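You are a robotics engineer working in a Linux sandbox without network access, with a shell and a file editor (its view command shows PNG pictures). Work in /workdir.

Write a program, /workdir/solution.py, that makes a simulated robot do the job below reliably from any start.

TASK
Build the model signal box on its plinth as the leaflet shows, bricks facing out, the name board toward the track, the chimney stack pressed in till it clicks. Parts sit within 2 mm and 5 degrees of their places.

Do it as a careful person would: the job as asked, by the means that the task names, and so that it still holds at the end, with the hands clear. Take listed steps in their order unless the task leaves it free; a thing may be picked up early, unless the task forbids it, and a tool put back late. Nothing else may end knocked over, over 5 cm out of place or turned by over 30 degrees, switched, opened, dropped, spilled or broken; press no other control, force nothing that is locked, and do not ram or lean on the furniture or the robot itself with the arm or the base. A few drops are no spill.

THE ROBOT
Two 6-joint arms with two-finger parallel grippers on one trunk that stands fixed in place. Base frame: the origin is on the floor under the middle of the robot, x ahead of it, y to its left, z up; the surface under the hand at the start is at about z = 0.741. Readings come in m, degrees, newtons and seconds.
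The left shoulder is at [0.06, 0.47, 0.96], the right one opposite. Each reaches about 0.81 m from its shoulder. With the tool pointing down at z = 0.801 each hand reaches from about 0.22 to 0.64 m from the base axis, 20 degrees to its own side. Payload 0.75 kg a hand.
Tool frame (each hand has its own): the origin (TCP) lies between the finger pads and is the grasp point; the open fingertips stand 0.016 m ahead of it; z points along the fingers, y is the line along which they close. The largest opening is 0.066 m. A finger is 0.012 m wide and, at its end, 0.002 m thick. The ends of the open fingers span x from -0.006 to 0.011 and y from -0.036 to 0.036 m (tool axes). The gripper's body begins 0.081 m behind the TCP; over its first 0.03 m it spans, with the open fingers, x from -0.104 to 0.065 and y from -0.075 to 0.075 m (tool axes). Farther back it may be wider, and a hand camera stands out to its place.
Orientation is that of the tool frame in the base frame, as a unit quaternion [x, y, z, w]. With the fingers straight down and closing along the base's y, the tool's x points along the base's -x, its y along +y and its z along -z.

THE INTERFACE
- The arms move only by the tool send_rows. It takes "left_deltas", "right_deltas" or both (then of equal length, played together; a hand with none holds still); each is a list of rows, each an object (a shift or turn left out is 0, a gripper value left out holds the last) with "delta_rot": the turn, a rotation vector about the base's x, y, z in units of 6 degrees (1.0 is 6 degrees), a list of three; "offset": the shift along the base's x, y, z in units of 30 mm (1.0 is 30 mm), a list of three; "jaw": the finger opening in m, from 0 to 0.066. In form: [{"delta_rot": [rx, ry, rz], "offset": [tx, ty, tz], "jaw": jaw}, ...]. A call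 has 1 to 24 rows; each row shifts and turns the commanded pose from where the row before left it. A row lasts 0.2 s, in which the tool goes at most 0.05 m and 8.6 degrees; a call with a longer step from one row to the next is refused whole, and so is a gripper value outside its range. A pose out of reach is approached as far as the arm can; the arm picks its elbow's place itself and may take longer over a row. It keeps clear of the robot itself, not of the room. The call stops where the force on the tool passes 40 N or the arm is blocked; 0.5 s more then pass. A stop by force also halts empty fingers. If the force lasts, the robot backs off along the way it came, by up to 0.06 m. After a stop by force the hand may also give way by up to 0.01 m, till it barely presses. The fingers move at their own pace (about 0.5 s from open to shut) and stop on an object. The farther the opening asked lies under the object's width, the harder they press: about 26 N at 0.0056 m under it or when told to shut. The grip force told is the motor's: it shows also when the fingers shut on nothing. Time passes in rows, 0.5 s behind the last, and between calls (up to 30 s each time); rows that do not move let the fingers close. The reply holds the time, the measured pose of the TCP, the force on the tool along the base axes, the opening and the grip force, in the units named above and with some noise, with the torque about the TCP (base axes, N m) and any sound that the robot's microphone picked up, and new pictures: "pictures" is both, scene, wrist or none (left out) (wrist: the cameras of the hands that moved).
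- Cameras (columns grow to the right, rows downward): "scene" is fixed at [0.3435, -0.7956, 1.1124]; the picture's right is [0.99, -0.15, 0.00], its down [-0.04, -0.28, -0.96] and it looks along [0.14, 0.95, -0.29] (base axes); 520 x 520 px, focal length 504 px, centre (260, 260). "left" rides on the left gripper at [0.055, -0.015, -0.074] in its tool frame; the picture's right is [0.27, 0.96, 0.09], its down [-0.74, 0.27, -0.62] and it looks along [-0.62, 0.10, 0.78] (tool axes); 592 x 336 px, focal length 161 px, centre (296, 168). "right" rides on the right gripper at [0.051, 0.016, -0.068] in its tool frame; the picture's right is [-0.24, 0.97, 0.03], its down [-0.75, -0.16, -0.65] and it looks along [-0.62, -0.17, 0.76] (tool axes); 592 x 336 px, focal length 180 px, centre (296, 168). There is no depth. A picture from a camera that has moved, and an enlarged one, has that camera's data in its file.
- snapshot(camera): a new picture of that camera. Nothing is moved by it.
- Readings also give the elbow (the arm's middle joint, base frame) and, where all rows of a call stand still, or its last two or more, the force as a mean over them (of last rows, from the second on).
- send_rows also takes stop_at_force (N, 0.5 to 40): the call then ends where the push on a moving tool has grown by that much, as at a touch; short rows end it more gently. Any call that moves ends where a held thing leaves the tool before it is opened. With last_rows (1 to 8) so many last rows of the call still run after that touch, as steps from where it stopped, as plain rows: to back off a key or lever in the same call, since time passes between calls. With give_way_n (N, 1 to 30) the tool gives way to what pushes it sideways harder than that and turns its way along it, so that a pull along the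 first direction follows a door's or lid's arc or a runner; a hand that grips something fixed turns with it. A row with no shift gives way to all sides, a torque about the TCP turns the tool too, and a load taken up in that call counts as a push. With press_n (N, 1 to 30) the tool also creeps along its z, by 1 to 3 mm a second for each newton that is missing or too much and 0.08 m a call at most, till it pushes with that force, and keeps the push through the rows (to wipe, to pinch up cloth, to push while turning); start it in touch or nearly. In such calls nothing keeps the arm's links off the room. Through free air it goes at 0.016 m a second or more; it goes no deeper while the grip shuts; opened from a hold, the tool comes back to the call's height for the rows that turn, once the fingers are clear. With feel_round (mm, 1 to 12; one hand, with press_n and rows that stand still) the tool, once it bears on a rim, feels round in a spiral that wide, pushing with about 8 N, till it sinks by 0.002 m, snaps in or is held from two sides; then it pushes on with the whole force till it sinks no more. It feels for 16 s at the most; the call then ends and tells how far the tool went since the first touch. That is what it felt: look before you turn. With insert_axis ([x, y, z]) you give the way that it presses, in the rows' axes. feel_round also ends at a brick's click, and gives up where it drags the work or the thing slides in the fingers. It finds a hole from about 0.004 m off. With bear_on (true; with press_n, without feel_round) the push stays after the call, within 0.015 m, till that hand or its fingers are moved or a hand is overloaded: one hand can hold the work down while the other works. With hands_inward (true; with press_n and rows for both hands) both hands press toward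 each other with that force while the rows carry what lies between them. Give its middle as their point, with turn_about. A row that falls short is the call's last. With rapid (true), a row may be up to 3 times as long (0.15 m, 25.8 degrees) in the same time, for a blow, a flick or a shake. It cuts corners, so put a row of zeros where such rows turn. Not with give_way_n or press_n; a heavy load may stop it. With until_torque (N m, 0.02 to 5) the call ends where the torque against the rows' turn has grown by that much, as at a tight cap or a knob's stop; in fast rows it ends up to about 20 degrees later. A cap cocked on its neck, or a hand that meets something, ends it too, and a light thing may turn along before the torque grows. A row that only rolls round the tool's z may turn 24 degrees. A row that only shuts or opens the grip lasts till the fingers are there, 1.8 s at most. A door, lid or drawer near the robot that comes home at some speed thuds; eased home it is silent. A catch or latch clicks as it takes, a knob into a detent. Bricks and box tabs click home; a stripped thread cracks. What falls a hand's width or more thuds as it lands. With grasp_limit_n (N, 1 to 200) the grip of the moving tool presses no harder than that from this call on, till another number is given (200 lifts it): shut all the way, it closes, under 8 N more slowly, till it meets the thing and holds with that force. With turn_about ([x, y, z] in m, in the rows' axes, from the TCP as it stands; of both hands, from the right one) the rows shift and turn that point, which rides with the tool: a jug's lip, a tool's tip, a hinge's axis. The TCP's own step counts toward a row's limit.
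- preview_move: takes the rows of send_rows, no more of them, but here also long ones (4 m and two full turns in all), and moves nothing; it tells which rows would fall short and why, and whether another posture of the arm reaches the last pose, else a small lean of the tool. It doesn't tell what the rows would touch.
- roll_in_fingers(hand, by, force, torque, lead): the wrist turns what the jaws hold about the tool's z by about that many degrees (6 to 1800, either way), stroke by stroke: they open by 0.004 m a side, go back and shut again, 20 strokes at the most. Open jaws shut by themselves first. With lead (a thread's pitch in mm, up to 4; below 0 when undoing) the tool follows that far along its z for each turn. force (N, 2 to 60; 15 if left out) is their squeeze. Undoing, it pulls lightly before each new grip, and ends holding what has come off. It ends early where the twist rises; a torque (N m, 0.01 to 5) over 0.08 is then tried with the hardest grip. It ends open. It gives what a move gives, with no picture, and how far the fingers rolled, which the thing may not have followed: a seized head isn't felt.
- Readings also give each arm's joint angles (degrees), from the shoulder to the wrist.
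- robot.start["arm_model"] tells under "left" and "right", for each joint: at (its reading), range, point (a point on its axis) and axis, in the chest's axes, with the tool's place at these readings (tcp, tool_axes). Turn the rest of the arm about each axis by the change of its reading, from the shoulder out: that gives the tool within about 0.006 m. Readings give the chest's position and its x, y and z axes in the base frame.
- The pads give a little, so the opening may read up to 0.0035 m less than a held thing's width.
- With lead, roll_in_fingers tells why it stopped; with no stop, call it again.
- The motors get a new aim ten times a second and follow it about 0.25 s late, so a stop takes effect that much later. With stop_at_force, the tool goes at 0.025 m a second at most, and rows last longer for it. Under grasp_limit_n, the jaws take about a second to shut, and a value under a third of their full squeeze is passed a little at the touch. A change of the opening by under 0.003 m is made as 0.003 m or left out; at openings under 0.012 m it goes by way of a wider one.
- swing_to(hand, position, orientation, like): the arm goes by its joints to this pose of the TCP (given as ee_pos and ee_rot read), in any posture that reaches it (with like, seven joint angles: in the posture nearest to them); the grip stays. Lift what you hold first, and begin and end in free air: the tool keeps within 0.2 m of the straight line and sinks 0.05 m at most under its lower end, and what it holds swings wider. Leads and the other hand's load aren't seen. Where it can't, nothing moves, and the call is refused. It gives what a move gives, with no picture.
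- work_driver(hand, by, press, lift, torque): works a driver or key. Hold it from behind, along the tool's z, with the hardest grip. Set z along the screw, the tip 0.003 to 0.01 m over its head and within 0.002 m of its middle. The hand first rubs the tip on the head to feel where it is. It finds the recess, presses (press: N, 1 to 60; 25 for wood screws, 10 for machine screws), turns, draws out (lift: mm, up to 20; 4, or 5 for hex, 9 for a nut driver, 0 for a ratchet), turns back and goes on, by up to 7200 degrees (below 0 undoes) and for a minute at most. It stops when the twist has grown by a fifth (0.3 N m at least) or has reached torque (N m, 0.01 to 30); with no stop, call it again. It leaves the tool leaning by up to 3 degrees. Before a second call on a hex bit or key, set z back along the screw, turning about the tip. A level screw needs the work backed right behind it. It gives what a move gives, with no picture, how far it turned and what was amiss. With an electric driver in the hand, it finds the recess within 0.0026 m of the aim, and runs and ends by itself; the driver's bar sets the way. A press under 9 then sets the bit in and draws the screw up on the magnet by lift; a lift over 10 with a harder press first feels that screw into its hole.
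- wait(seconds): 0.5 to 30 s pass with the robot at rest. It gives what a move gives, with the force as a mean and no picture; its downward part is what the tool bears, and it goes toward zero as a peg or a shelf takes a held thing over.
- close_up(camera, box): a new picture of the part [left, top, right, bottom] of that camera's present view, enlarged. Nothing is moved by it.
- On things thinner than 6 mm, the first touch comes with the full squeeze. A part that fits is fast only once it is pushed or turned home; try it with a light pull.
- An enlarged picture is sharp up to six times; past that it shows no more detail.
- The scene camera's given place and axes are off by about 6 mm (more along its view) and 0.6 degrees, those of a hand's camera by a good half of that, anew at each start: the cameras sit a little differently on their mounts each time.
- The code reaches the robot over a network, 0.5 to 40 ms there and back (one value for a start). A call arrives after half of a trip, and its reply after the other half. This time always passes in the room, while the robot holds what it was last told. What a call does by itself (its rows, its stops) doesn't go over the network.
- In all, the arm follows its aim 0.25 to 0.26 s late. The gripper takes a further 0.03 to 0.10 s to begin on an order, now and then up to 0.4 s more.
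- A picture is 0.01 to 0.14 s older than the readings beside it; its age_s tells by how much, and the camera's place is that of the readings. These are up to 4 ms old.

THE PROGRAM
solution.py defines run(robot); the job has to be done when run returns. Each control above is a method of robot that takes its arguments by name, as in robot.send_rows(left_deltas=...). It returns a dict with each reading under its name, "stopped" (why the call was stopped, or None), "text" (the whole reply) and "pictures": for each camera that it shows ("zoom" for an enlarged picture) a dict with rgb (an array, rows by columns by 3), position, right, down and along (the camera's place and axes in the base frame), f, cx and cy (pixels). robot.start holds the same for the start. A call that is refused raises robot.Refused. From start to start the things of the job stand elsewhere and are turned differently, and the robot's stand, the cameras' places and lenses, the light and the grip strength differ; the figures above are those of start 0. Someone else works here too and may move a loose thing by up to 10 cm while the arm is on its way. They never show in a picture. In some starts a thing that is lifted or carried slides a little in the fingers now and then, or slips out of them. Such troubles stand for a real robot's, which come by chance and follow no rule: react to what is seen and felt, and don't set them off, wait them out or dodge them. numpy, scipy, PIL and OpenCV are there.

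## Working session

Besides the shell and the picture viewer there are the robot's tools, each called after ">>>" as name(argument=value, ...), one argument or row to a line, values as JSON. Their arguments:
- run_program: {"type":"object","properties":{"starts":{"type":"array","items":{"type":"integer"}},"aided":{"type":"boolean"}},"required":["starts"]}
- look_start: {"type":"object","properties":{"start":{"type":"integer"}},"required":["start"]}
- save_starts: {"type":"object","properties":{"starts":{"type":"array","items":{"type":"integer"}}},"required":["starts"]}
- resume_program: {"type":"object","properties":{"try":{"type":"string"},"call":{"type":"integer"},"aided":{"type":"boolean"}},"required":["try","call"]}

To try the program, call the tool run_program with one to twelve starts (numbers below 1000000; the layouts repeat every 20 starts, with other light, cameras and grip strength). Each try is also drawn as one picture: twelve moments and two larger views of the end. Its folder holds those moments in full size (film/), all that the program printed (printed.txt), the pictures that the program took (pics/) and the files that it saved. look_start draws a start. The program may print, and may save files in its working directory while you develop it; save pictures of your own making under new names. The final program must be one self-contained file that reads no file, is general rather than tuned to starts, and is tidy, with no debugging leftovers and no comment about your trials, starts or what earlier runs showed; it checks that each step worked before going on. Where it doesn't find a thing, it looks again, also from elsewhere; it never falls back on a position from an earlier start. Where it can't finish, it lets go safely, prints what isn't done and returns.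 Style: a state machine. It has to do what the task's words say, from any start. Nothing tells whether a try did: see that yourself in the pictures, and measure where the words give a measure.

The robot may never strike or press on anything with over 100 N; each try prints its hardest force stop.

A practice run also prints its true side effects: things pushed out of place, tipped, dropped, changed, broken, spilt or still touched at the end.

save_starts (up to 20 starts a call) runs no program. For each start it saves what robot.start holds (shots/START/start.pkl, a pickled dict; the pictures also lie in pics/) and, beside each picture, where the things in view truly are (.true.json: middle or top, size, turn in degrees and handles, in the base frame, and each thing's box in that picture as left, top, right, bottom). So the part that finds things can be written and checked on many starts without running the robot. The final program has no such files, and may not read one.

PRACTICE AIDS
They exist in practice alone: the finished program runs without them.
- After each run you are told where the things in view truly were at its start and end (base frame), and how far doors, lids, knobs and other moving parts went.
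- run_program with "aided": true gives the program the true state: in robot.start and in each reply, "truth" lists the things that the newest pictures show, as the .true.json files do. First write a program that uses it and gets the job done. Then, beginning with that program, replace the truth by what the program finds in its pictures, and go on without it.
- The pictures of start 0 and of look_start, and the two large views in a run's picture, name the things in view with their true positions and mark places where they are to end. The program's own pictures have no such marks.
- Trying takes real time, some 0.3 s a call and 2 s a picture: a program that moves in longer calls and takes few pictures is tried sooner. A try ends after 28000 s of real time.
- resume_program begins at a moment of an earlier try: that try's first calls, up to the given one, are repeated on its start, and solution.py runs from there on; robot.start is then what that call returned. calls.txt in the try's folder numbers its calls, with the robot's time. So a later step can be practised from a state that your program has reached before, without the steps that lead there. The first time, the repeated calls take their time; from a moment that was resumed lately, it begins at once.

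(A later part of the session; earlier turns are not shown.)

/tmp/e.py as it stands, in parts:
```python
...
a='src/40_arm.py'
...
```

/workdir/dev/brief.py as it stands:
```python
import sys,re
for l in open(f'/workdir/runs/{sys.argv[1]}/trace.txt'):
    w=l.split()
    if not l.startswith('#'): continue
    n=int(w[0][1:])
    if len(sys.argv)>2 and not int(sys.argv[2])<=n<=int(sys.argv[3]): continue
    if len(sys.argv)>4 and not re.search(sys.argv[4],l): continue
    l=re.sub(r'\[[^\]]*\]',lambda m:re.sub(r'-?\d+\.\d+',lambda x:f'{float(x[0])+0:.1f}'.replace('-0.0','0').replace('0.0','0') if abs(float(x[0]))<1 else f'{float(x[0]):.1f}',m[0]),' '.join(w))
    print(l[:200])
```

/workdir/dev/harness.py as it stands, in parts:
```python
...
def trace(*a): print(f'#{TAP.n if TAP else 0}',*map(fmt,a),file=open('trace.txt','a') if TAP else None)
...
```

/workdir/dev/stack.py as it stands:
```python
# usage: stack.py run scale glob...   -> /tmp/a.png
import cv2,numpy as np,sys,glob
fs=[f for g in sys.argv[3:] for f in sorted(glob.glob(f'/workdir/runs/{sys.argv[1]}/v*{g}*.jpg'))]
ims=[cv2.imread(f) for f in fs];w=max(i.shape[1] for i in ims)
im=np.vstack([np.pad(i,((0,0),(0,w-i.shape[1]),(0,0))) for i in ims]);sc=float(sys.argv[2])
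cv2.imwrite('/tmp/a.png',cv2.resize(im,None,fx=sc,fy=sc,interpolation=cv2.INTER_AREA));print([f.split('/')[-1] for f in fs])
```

View /tmp/a.png

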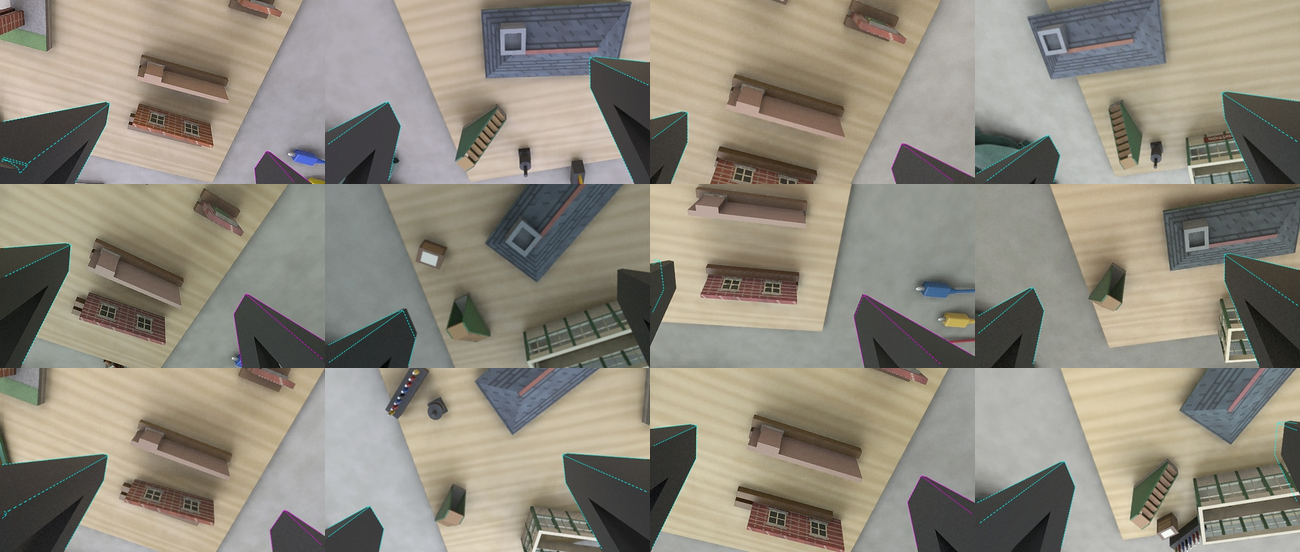

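```bash
cd /workdir && python dev/brief.py 018_start4 380 640 '=====|attempt|TROUBLE|SEATED|closed|grip vs|search|SEEN|inspect' | cut -c1-120 | head -32; echo; python dev/brief.py 018_start7 330 900 '=====|attempt|TROUBLE|SEATED|closed|grip vs|search|inspect' | cut -c1-120 | head -40
```

```text
#380 SEEN [45.3 -4.3 6.0 0.8] togo [0.2 0.3] depths [3.7 3.5 0.5 0.3] Fz 3.00
#387 SEEN [45.5 -4.7 6.0 1.1] togo [0 0.6] depths [3.5 3.2 0.3 0.1] Fz -2.60
#388 -- attempt 1 (1, 1) 18.00 2
#393 SEEN [59.3 -9.2 6.1 1.1] togo [2.2 2.4] depths [-10.1 -10.6 -13.3 -13.9] Fz 2.30
#407 SEEN [45.3 -4.2 5.8 1.2] togo [0.1 0.1] depths [3.6 3.4 0.5 0.3] Fz 1.60
#414 SEEN [45.7 -4.3 6.0 1.3] togo [0.1 0.4] depths [3.3 3.1 0.1 -0.1] Fz -0.60
#421 SEEN [51.9 -5.0 5.5 1.2] togo [-2.1 1.7] depths [-3.0 -3.3 -5.9 -6.2] Fz 0.00
#422 -- attempt 2 (-1, 1) 18.00 2
#427 SEEN [61.8 -9.3 -6.0 -1.2] togo [2.1 0.6] depths [-12.7 -13.2 -15.8 -16.4] Fz 3.90
#441 SEEN [47.2 -4.0 -5.9 -1.5] togo [1.8 -0.2] depths [1.7 1.5 -1.4 -1.6] Fz -0.20
#448 SEEN [46.0 -4.4 -6.0 -1.6] togo [-0.2 -0.2] depths [3.0 2.7 -0.2 -0.5] Fz -5.10
#455 SEEN [45.2 -4.6 -6.2 -1.4] togo [-0.1 -0.2] depths [3.8 3.5 0.6 0.3] Fz -4.20
#460 SEEN [47.0 -0.1 -0.4 -0.5] togo [0.8 0.6] depths [0.4 0.4 0.2 0.2] Fz 2.70
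#464 SEEN [47.0 1.5 -0.6 -0.3] togo [0.8 0.6] depths [0.4 0.5 0.1 0.2] Fz 8.90
#468 SEEN [47.4 -1.1 -0.7 -0.5] togo [1.2 0.9] depths [0.1 0.1 -0.2 -0.3] Fz 4.30
#470 -- attempt 3 (-1, 1) 18.00 2
#475 SEEN [60.8 -10.6 -5.7 -1.5] togo [2.1 2.8] depths [-11.7 -12.3 -14.8 -15.4] Fz 4.00
#487 SEEN [42.9 -5.0 -5.8 -0.7] togo [0.1 0.2] depths [6.1 5.8 3.0 2.8] Fz 1.20
#492 SEEN [37.0 0.1 0.1 -0.4] togo [0.1 0] depths [10.2 10.3 10.3 10.3] Fz 1.90
#497 SEEN [17.8 -0.1 0 0] togo [0 0.3] depths [29.4 29.4 29.4 29.4] Fz 3.70
#504 SEATED one-window wall 0.77 0.42 [0.2 -0.1 -0.1 0.2 -0.2 0.1]
#512 inspect door wall 0.28 0.47 tilt 0
#512 ===== door wall left 1.35 lean 8.02 [-0.8 0 35.4]
#525 closed 4.20 3.35 29.00
#529 grip vs plan [0.6 -0.9 -0.6 -0.6 1.8 0]
#533 -- attempt 0 (1, -1) 0.00 3
#538 SEEN [59.8 9.6 6.5 -0.9] togo [1.3 -0.2] depths [-10.5 -11.0 -13.9 -14.5] Fz 4.00
#552 SEEN [46.8 9.5 5.7 -1.4] togo [-0.3 0.1] depths [2.3 1.8 -0.7 -1.2] Fz -3.90
#560 SEEN [45.8 4.3 5.4 -1.3] togo [-0.2 0] depths [3.0 2.8 0.2 -0.1] Fz -2.40
#567 SEEN [46.5 4.2 5.9 -1.4] togo [0.4 0.5] depths [2.5 2.2 -0.7 -0.9] Fz -1.10
#568 -- attempt 1 (1, -1) 0.00 3
#573 SEEN [59.6 9.0 5.4 -1.4] togo [1.2 1.8] depths [-10.6 -11.2 -13.5 -14.0] Fz 4.20

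#340 -- attempt 1 (1, 1) 12.00 2
#379 -- attempt 2 (-1, 1) 12.00 2
#430 SEATED one-window wall 0.79 0.48 [0 -0.1 0 0.2 -0.1 -0.1]
#438 inspect door wall 0.47 0.71 tilt 0
#438 ===== door wall left 1.75 lean 7.66 [-0.8 0 34.5]
#450 closed 4.30 3.28 32.80
#454 grip vs plan [0.6 0 -0.1 -1.5 0.6 -0.4]
#458 -- attempt 0 (1, -1) 6.00 2
#492 -- attempt 1 (1, -1) 6.00 2
#528 -- attempt 2 (-1, -1) 6.00 2
#539 -- attempt 3 (-1, -1) 6.00 2
#556 -- attempt 4 (1, -1) 6.00 2
#568 -- attempt 5 (1, -1) 6.00 2
#580 -- attempt 6 (-1, -1) 6.00 2
#621 SEATED door wall 0.61 0.23 [0.1 -0.2 2.9 2.2 0.7 0.5]
#621 TROUBLE the door wall does not sit right
#634 inspect door wall 0.38 0.63 tilt 0
#634 ===== door wall left 2.62 lean 22.48 [-2.3 0 34.9]
#648 closed 4.00 3.28 33.20
#652 grip vs plan [1.2 -1.8 -0.1 1.6 -1.2 -1.1]
#655 -- attempt 0 (-1, -1) 12.00 3
#667 -- attempt 1 (-1, -1) 12.00 3
#687 -- attempt 2 (1, -1) 12.00 3
#704 -- attempt 3 (1, -1) 12.00 3
#737 SEATED door wall 0.70 0.40 [-0.5 0.1 2.2 -0.3 -0.2 0.5]
#737 TROUBLE the door wall does not sit right
#748 inspect door wall 0.35 0.63 tilt 0
#748 ===== door wall left 2.66 lean 22.75 [-2.3 0 34.9]
#762 closed 4.00 3.28 33.40
#766 grip vs plan [1.1 -1.7 -0.6 0.7 -0.3 -0.8]
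#769 -- attempt 0 (-1, -1) 12.00 3
#787 -- attempt 1 (-1, -1) 12.00 3
#797 -- attempt 2 (1, -1) 12.00 3
#848 SEATED door wall 0.70 0.47 [-0.4 0.1 2.1 -0.2 -0.1 0.8]
#848 TROUBLE the door wall does not sit right
#859 inspect door wall 0.35 0.59 tilt 0
#859 ===== door wall left 2.51 lean 15.25 [-1.6 0 34.7]
#873 closed 4.30 3.28 33.20
#877 grip vs plan [0.6 0.3 0.6 -1.6 -0.9 -1.7]
#880 -- attempt 0 (-1, -1) 18.00 3
```

```bash
cd /workdir && cat > dev/att.py <<'E'
# usage: att.py runprefix : attempts (nudges) per part
import sys,glob,re,collections
for d in sorted(glob.glob(f'/workdir/runs/{sys.argv[1]}*'),key=lambda d:(d[:17],int(d.split('start')[1]))):
    A=collections.OrderedDict();name=None;slid=0
    for l in open(d+'/trace.txt'):
        if m:=re.search(r'STATE \w+ (.*) t (\d+) cpu (\d+)',l): name=m[1];A.setdefault(name,0);last=m
        if '-- attempt' in l: A[name]+=1
        if m:=re.search(r'slid \S+ \[(\S+) (\S+)',l): slid+=max((float(m[1])**2+float(m[2])**2)**.5-.2,0)
    print(d.split('/')[-1].ljust(16),' '.join(f'{n[:4]}:{a:<2}' for n,a in A.items() if n!='None'),'slid',round(slid),'t',last[2],'cpu',last[3])
E
python dev/att.py 01[78]; grep -n "slid" runs/018_start4/trace.txt | awk '{gsub(/[\[\]]/,""); if ($4*$4+$5*$5>9) print $1,$3,$4,$5,$6}' | head -20; python dev/brief.py 018_start4 640 1900 'TROUBLE|SEATED|=====' | cut -c1-120
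```

```text
017_start2       flue:2  two-:1  one-:1  door:0  slid 11 t 558 cpu 58
017_start6       flue:1  two-:3  one-:1  door:1  floo:1  stai:1  desk:3  stov:1  leve:1  cabi:1  roof:1  chim:1  slid 5 t 1693 cpu 194
017_start13      flue:1  two-:2  one-:1  door:1  floo:1  stai:1  desk:1  stov:1  leve:1  cabi:1  roof:1  chim:2  slid 5 t 1625 cpu 182
017_start19      flue:2  two-:2  one-:0  slid 1 t 544 cpu 68
018_start0       flue:1  two-:1  one-:1  door:2  floo:0  slid 1 t 931 cpu 91
018_start1       flue:1  two-:1  one-:2  door:2  floo:1  stai:1  desk:1  stov:1  leve:1  cabi:2  roof:1  chim:3  slid 10 t 2085 cpu 193
018_start3       flue:1  two-:2  one-:2  door:1  floo:4  stai:1  desk:1  stov:1  leve:1  cabi:1  roof:1  chim:1  slid 6 t 1785 cpu 173
018_start4       flue:2  two-:1  one-:4  door:34 slid 182 t 3697 cpu 250
018_start5       flue:1  two-:1  one-:2  door:1  floo:0  slid 4 t 722 cpu 70
018_start7       flue:1  two-:1  one-:3  door:15 slid 21 t 1618 cpu 136
018_start8       flue:1  two-:1  one-:2  door:3  floo:1  stai:1  desk:1  stov:1  leve:1  cabi:1  roof:1  chim:1  slid 6 t 1722 cpu 158
018_start9       flue:1  two-:1  one-:2  door:1  floo:1  stai:1  desk:1  stov:1  leve:48 slid 68 t 5132 cpu 326
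018_start10      flue:2  two-:2  one-:2  door:2  floo:1  stai:1  desk:2  stov:1  leve:1  cabi:1  roof:1  chim:1  slid 9 t 1892 cpu 178
018_start11      flue:2  two-:2  one-:1  door:1  floo:1  stai:1  desk:1  stov:1  leve:1  cabi:3  roof:1  chim:1  slid 18 t 1810 cpu 183
490:#704 0.78 1.88 2.56 -0.58
499:#712 0.81 1.80 2.74 -0.94
504:#716 0.80 1.82 2.97 -0.87
548:#762 0.80 1.98 3.26 -0.94
588:#802 0.82 -1.60 -2.86 0.28
769:#991 0.81 -2.59 -2.60 0.51
1097:#1331 0.79 1.01 3.21 -1.13
1142:#1376 0.79 1.16 3.85 -1.11
1147:#1380 0.79 0.85 2.93 -0.91
1152:#1384 0.79 1.34 3.92 -0.93
1212:#1448 0.79 -2.95 -2.59 1.19
1240:#1476 0.79 -0.19 3.02 -1.17
1279:#1514 0.76 0.01 3.83 -1.62
1453:#1693 0.80 -0.09 3.52 -1.07
1458:#1697 0.78 -0.21 3.22 -0.96
1463:#1701 0.80 -0.44 3.13 -1.17
#909 TROUBLE the door wall does not go in
#1191 TROUBLE the door wall does not go in
#1540 TROUBLE the door wall does not go in
#1803 TROUBLE the door wall does not go in
#1807 TROUBLE the door wall can not be seated as it is held
```

```bash
cd /workdir && python dev/brief.py 018_start4 585 717 'SEEN|SEATED|inspect|TRUTH|grip vs|measure|attempt' | cut -c1-120 | head -24;python dev/brief.py 018_start4 696 713 | cut -c1-140;  python dev/stack.py 018_start4 0.8 0512 0603 0704
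```

```text
#587 measure 0.82 [0.8 0.8 1.0] 0.51 [0.1 -0.2 0 0.1 -0.1 -0.2]
#587 SEEN [45.6 5.0 6.5 -1.5] togo [0.4 0.4] depths [3.6 3.3 0.1 -0.2] Fz -0.90
#594 measure 0.83 [0.8 0.8 0.9] 0.50 [0 0 0 0 0 0]
#594 SEEN [46.3 4.9 5.9 -1.1] togo [0.6 0.5] depths [2.7 2.4 -0.4 -0.7] Fz -0.80
#598 measure 0.84 [0.8 0.8 0.9] 0.46 [-0.1 0 0 0.1 0.1 0.1]
#598 SEEN [43.0 4.6 5.7 -1.0] togo [0 0.1] depths [5.9 5.7 2.9 2.6] Fz 1.70
#602 measure 0.83 [0.8 0.9 0.8] 0.47 [0.2 -0.1 0 -0.4 0.1 -0.2]
#602 SEEN [36.5 -0.3 0.1 0.4] togo [0.4 0.4] depths [10.8 10.8 10.8 10.8] Fz -0.60
#608 measure 0.78 [0.8 0.7 0.7] 0.33 [-0.1 -0.5 0 0.8 0.3 0]
#608 SEEN [0.2 0.9 0.1 0.9] togo [0 1.0] depths [47.1 47.1 47.1 47.0] Fz 5.90
#615 SEATED door wall 0.71 0.57 [0 0.6 1.8 0.1 -0.1 0.4]
#616 TRUTH {'name': 'door wall', 'centre': [0.5, 0.1, 0.8], 'size': [0, 0, 0], 'yaw': 175.0, 'tilt': 0, 'foot_top_z': [0
#627 inspect door wall 0.43 0.63 tilt 0
#645 measure 0.75 [0.6 0.8] 0.25 [-1.1 0.7 -2.6 -3.6 1.6 2.0]
#645 grip vs plan [-2.3 -1.9 -1.0 -3.6 2.2 -1.4]
#649 -- attempt 0 (1, -1) 18.00 3
#654 measure 0.62 [0.6 0.7 0.4] 0.18 [0.8 0.8 -0.1 -0.5 0.3 0.3]
#654 SEEN [61.0 9.7 6.2 -1.1] togo [2.0 0.1] depths [-11.8 -12.3 -15.1 -15.6] Fz 3.60
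#668 measure 0.67 [0.5 0.8 0.4] 0.18 [0.2 0.2 0 0 0.1 -0.1]
#668 SEEN [46.1 4.8 6.0 -0.8] togo [1.1 0.4] depths [2.9 2.6 -0.3 -0.6] Fz 0.20
#675 measure 0.67 [0.5 0.8 0.4] 0.18 [0 0.1 0 0 0 0]
#675 SEEN [46.3 4.7 5.9 -1.1] togo [-0.1 -0.1] depths [2.7 2.5 -0.4 -0.7] Fz -2.00
#682 measure 0.70 [0.6 0.8 0.4] 0.18 [-0.2 0 -0.5 -0.5 -0.1 0.2]
#682 SEEN [46.5 5.3 6.3 -1.4] togo [1.4 0.5] depths [2.5 2.2 -0.8 -1.1] Fz 0.40
#697 go [38.7 -0.1 0 0.2] togo [1.0 -0.1] depths [8.5 8.5 8.6 8.6] err [-1.0 -0.2 -0.4] Fz 0.70
#700 slid 0.80 [0.1 0.4 -0.1] 0.71 [-0.3 0.1 -0.5] 0.78 [-0.1 0.1 -0.3] 0.86 [0.1 0 0.1] plays
#700 measure 0.68 [0.6 0.8 0.4] 0.16 [0.1 -0.1 0.2 -1.2 0.3 0.2]
#700 SEEN [38.1 1.1 0.1 0.3] togo [0.6 0.6] depths [9.2 9.2 9.2 9.1] Fz 0.70
#701 go [37.6 0.3 0.9 0] togo [3.8 2.1] depths [9.9 9.9 9.4 9.4] err [-3.8 2.1 11.5] Fz 17.50
#704 searching 0.66 8
#704 slid 0.78 [1.9 2.6 -0.6] 0.64 [0.1 0 0.2] 0.75 [0.1 0.1 -0.3] 0.87 [-0.1 0 0.2] plays
#704 measure 0.70 [0.7 0.8 0.3] 0.22 [0.9 3.1 0.1 -1.3 0.1 0]
#704 SEEN [41.0 1.7 0.8 0.5] togo [0.9 1.7] depths [6.6 6.5 6.2 6.0] Fz 17.50
#705 go [40.7 0.4 0.8 0.1] togo [2.8 1.4] depths [6.8 6.8 6.4 6.4] err [-2.8 1.4 11.7] Fz 12.20
#708 slid 0.80 [0.8 1.3 -0.4] 0.72 [0 0.2 -0.2] 0.78 [0 0.1 -0.3] 0.86 [0 0.1 -0.1] plays
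#708 measure 0.65 [0.5 0.8 0.4] 0.18 [0 0.5 -0.1 -0.7 0 -0.5]
#708 SEEN [41.0 0.9 0.2 0.4] togo [0.6 0.9] depths [6.3 6.3 6.2 6.2] Fz 12.20
#709 go [40.5 0.6 0.6 -0.2] togo [4.2 2.2] depths [6.9 6.9 6.6 6.5] err [-4.2 2.3 11.5] Fz 12.20
#712 searching 0.68 8
#712 slid 0.81 [1.8 2.7 -0.9] 0.67 [0 -0.1 -0.1] 0.79 [-0.1 0.1 -0.3] 0.87 [0 0 -0.1] plays
#712 measure 0.68 [0.7 0.8 0.4] 0.18 [0 -0.2 0 -0.2 -0.3 -0.2]
#712 SEEN [40.3 0.8 0.4 0.4] togo [0.6 0.7] depths [7.1 7.1 6.9 6.9] Fz 12.20
#713 go [39.9 0.4 0.8 -0.5] togo [4.5 2.0] depths [7.6 7.6 7.2 7.2] err [-4.5 2.1 11.6] Fz 14.20
['v0512_inspect.jpg', 'v0704_held.jpg']
```

```bash
cd /workdir && grep -h TRUTH runs/018_start4/trace.txt runs/018_start7/trace.txt | grep "door" | cut -c1-200;  python dev/stack.py 018_start4 0.75 0615 0704; cp /tmp/a.png /tmp/b.png; python dev/stack.py 018_start7 0.75 0737; python -c "
import cv2,numpy as np
cv2.imwrite('/tmp/a.png',np.vstack([cv2.imread('/tmp/b.png'),cv2.imread('/tmp/a.png')]))"
```

```text
#616 TRUTH {'name': 'door wall', 'centre': [0.464, 0.052, 0.792], 'size': [0.03, 0.005, 0.047], 'yaw': 175.0, 'tilt': 0, 'foot_top_z': [0.768, 0.815]}
#622 TRUTH {'name': 'door wall', 'centre': [0.447, 0.022, 0.797], 'size': [0.03, 0.005, 0.047], 'yaw': 174.0, 'tilt': 0, 'foot_top_z': [0.774, 0.821]}
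#738 TRUTH {'name': 'door wall', 'centre': [0.447, 0.021, 0.797], 'size': [0.03, 0.005, 0.047], 'yaw': 175.0, 'tilt': 0, 'foot_top_z': [0.774, 0.821]}
#849 TRUTH {'name': 'door wall', 'centre': [0.446, 0.023, 0.797], 'size': [0.03, 0.005, 0.047], 'yaw': 176.0, 'tilt': 0, 'foot_top_z': [0.774, 0.821]}
#927 TRUTH {'name': 'door wall', 'centre': [0.443, 0.027, 0.797], 'size': [0.03, 0.005, 0.047], 'yaw': 176.0, 'tilt': 0, 'foot_top_z': [0.774, 0.821]}
#956 TRUTH {'name': 'door wall', 'centre': [0.443, 0.027, 0.797], 'size': [0.03, 0.005, 0.047], 'yaw': 176.0, 'tilt': 0, 'foot_top_z': [0.774, 0.821]}
['v0615_seated.jpg', 'v0704_held.jpg']
['v0737_seated.jpg']
```

View /tmp/a.png

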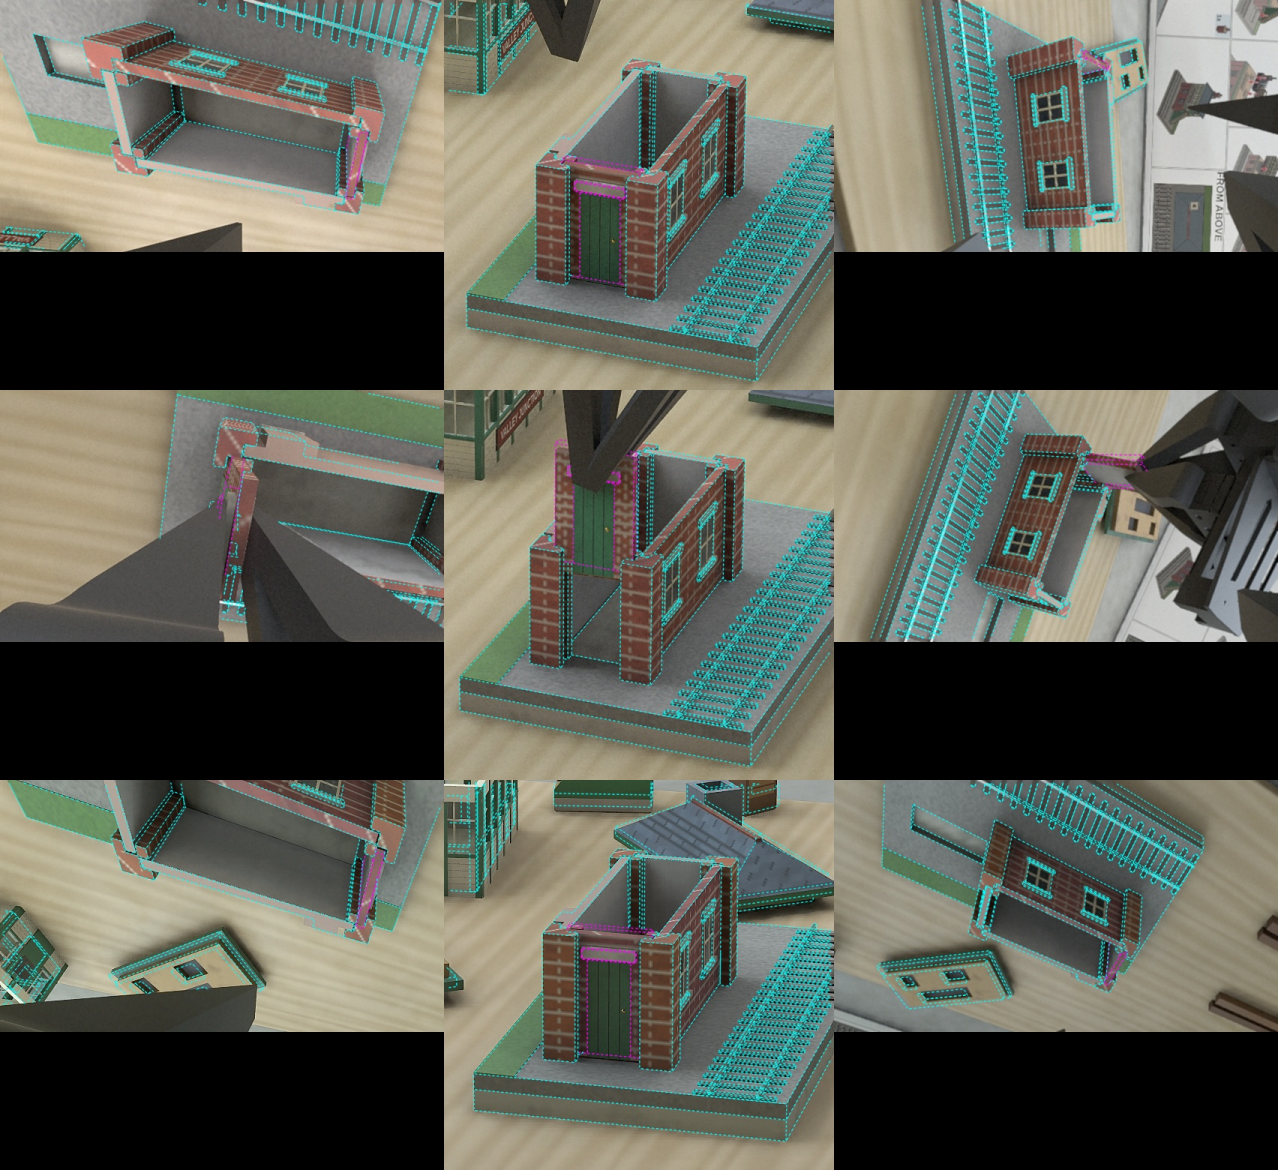

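```bash
cd /workdir && ls && wc -l src/* dev/*.py
```

```text
__pycache__
build.sh
dev
mont.py
pics
runs
shots
solution.py
src
start0
tab.py
    21 src/00_head.py
   252 src/10_geometry.py
   192 src/20_kit.py
   327 src/30_vision.py
   245 src/40_arm.py
   204 src/50_site.py
   225 src/60_plan.py
   197 src/70_rig.py
    87 src/75_find.py
   236 src/80_hands.py
   123 src/90_job.py
     9 dev/att.py
    55 dev/base0.py
     9 dev/brief.py
    43 dev/collect1.py
    33 dev/collect2.py
    17 dev/common.py
     4 dev/dat.py
    27 dev/e1.py
    34 dev/e2.py
    22 dev/e3.py
    36 dev/e4.py
     4 dev/ed.py
     5 dev/f10.py
    17 dev/f2.py
     4 dev/f3.py
    24 dev/f4.py
     7 dev/f5.py
    14 dev/f6.py
    21 dev/f7.py
     9 dev/f8.py
    11 dev/f9.py
    15 dev/fric.py
    14 dev/grip.py
    61 dev/harness.py
     6 dev/lib.py
     7 dev/pic.py
    14 dev/plot.py
    10 dev/rp.py
     6 dev/stack.py
    12 dev/t1.py
    20 dev/t10.py
    21 dev/t11.py
     3 dev/t12.py
    12 dev/t13.py
     4 dev/t14.py
     6 dev/t15.py
    11 dev/t16.py
     7 dev/t17.py
    30 dev/t2.py
    60 dev/t3.py
    13 dev/t4.py
    41 dev/t5.py
    11 dev/t6.py
    62 dev/t7.py
    27 dev/t8.py
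    41 dev/t9.py
    17 dev/truth.py
    91 dev/v0.py
  3136 total
```

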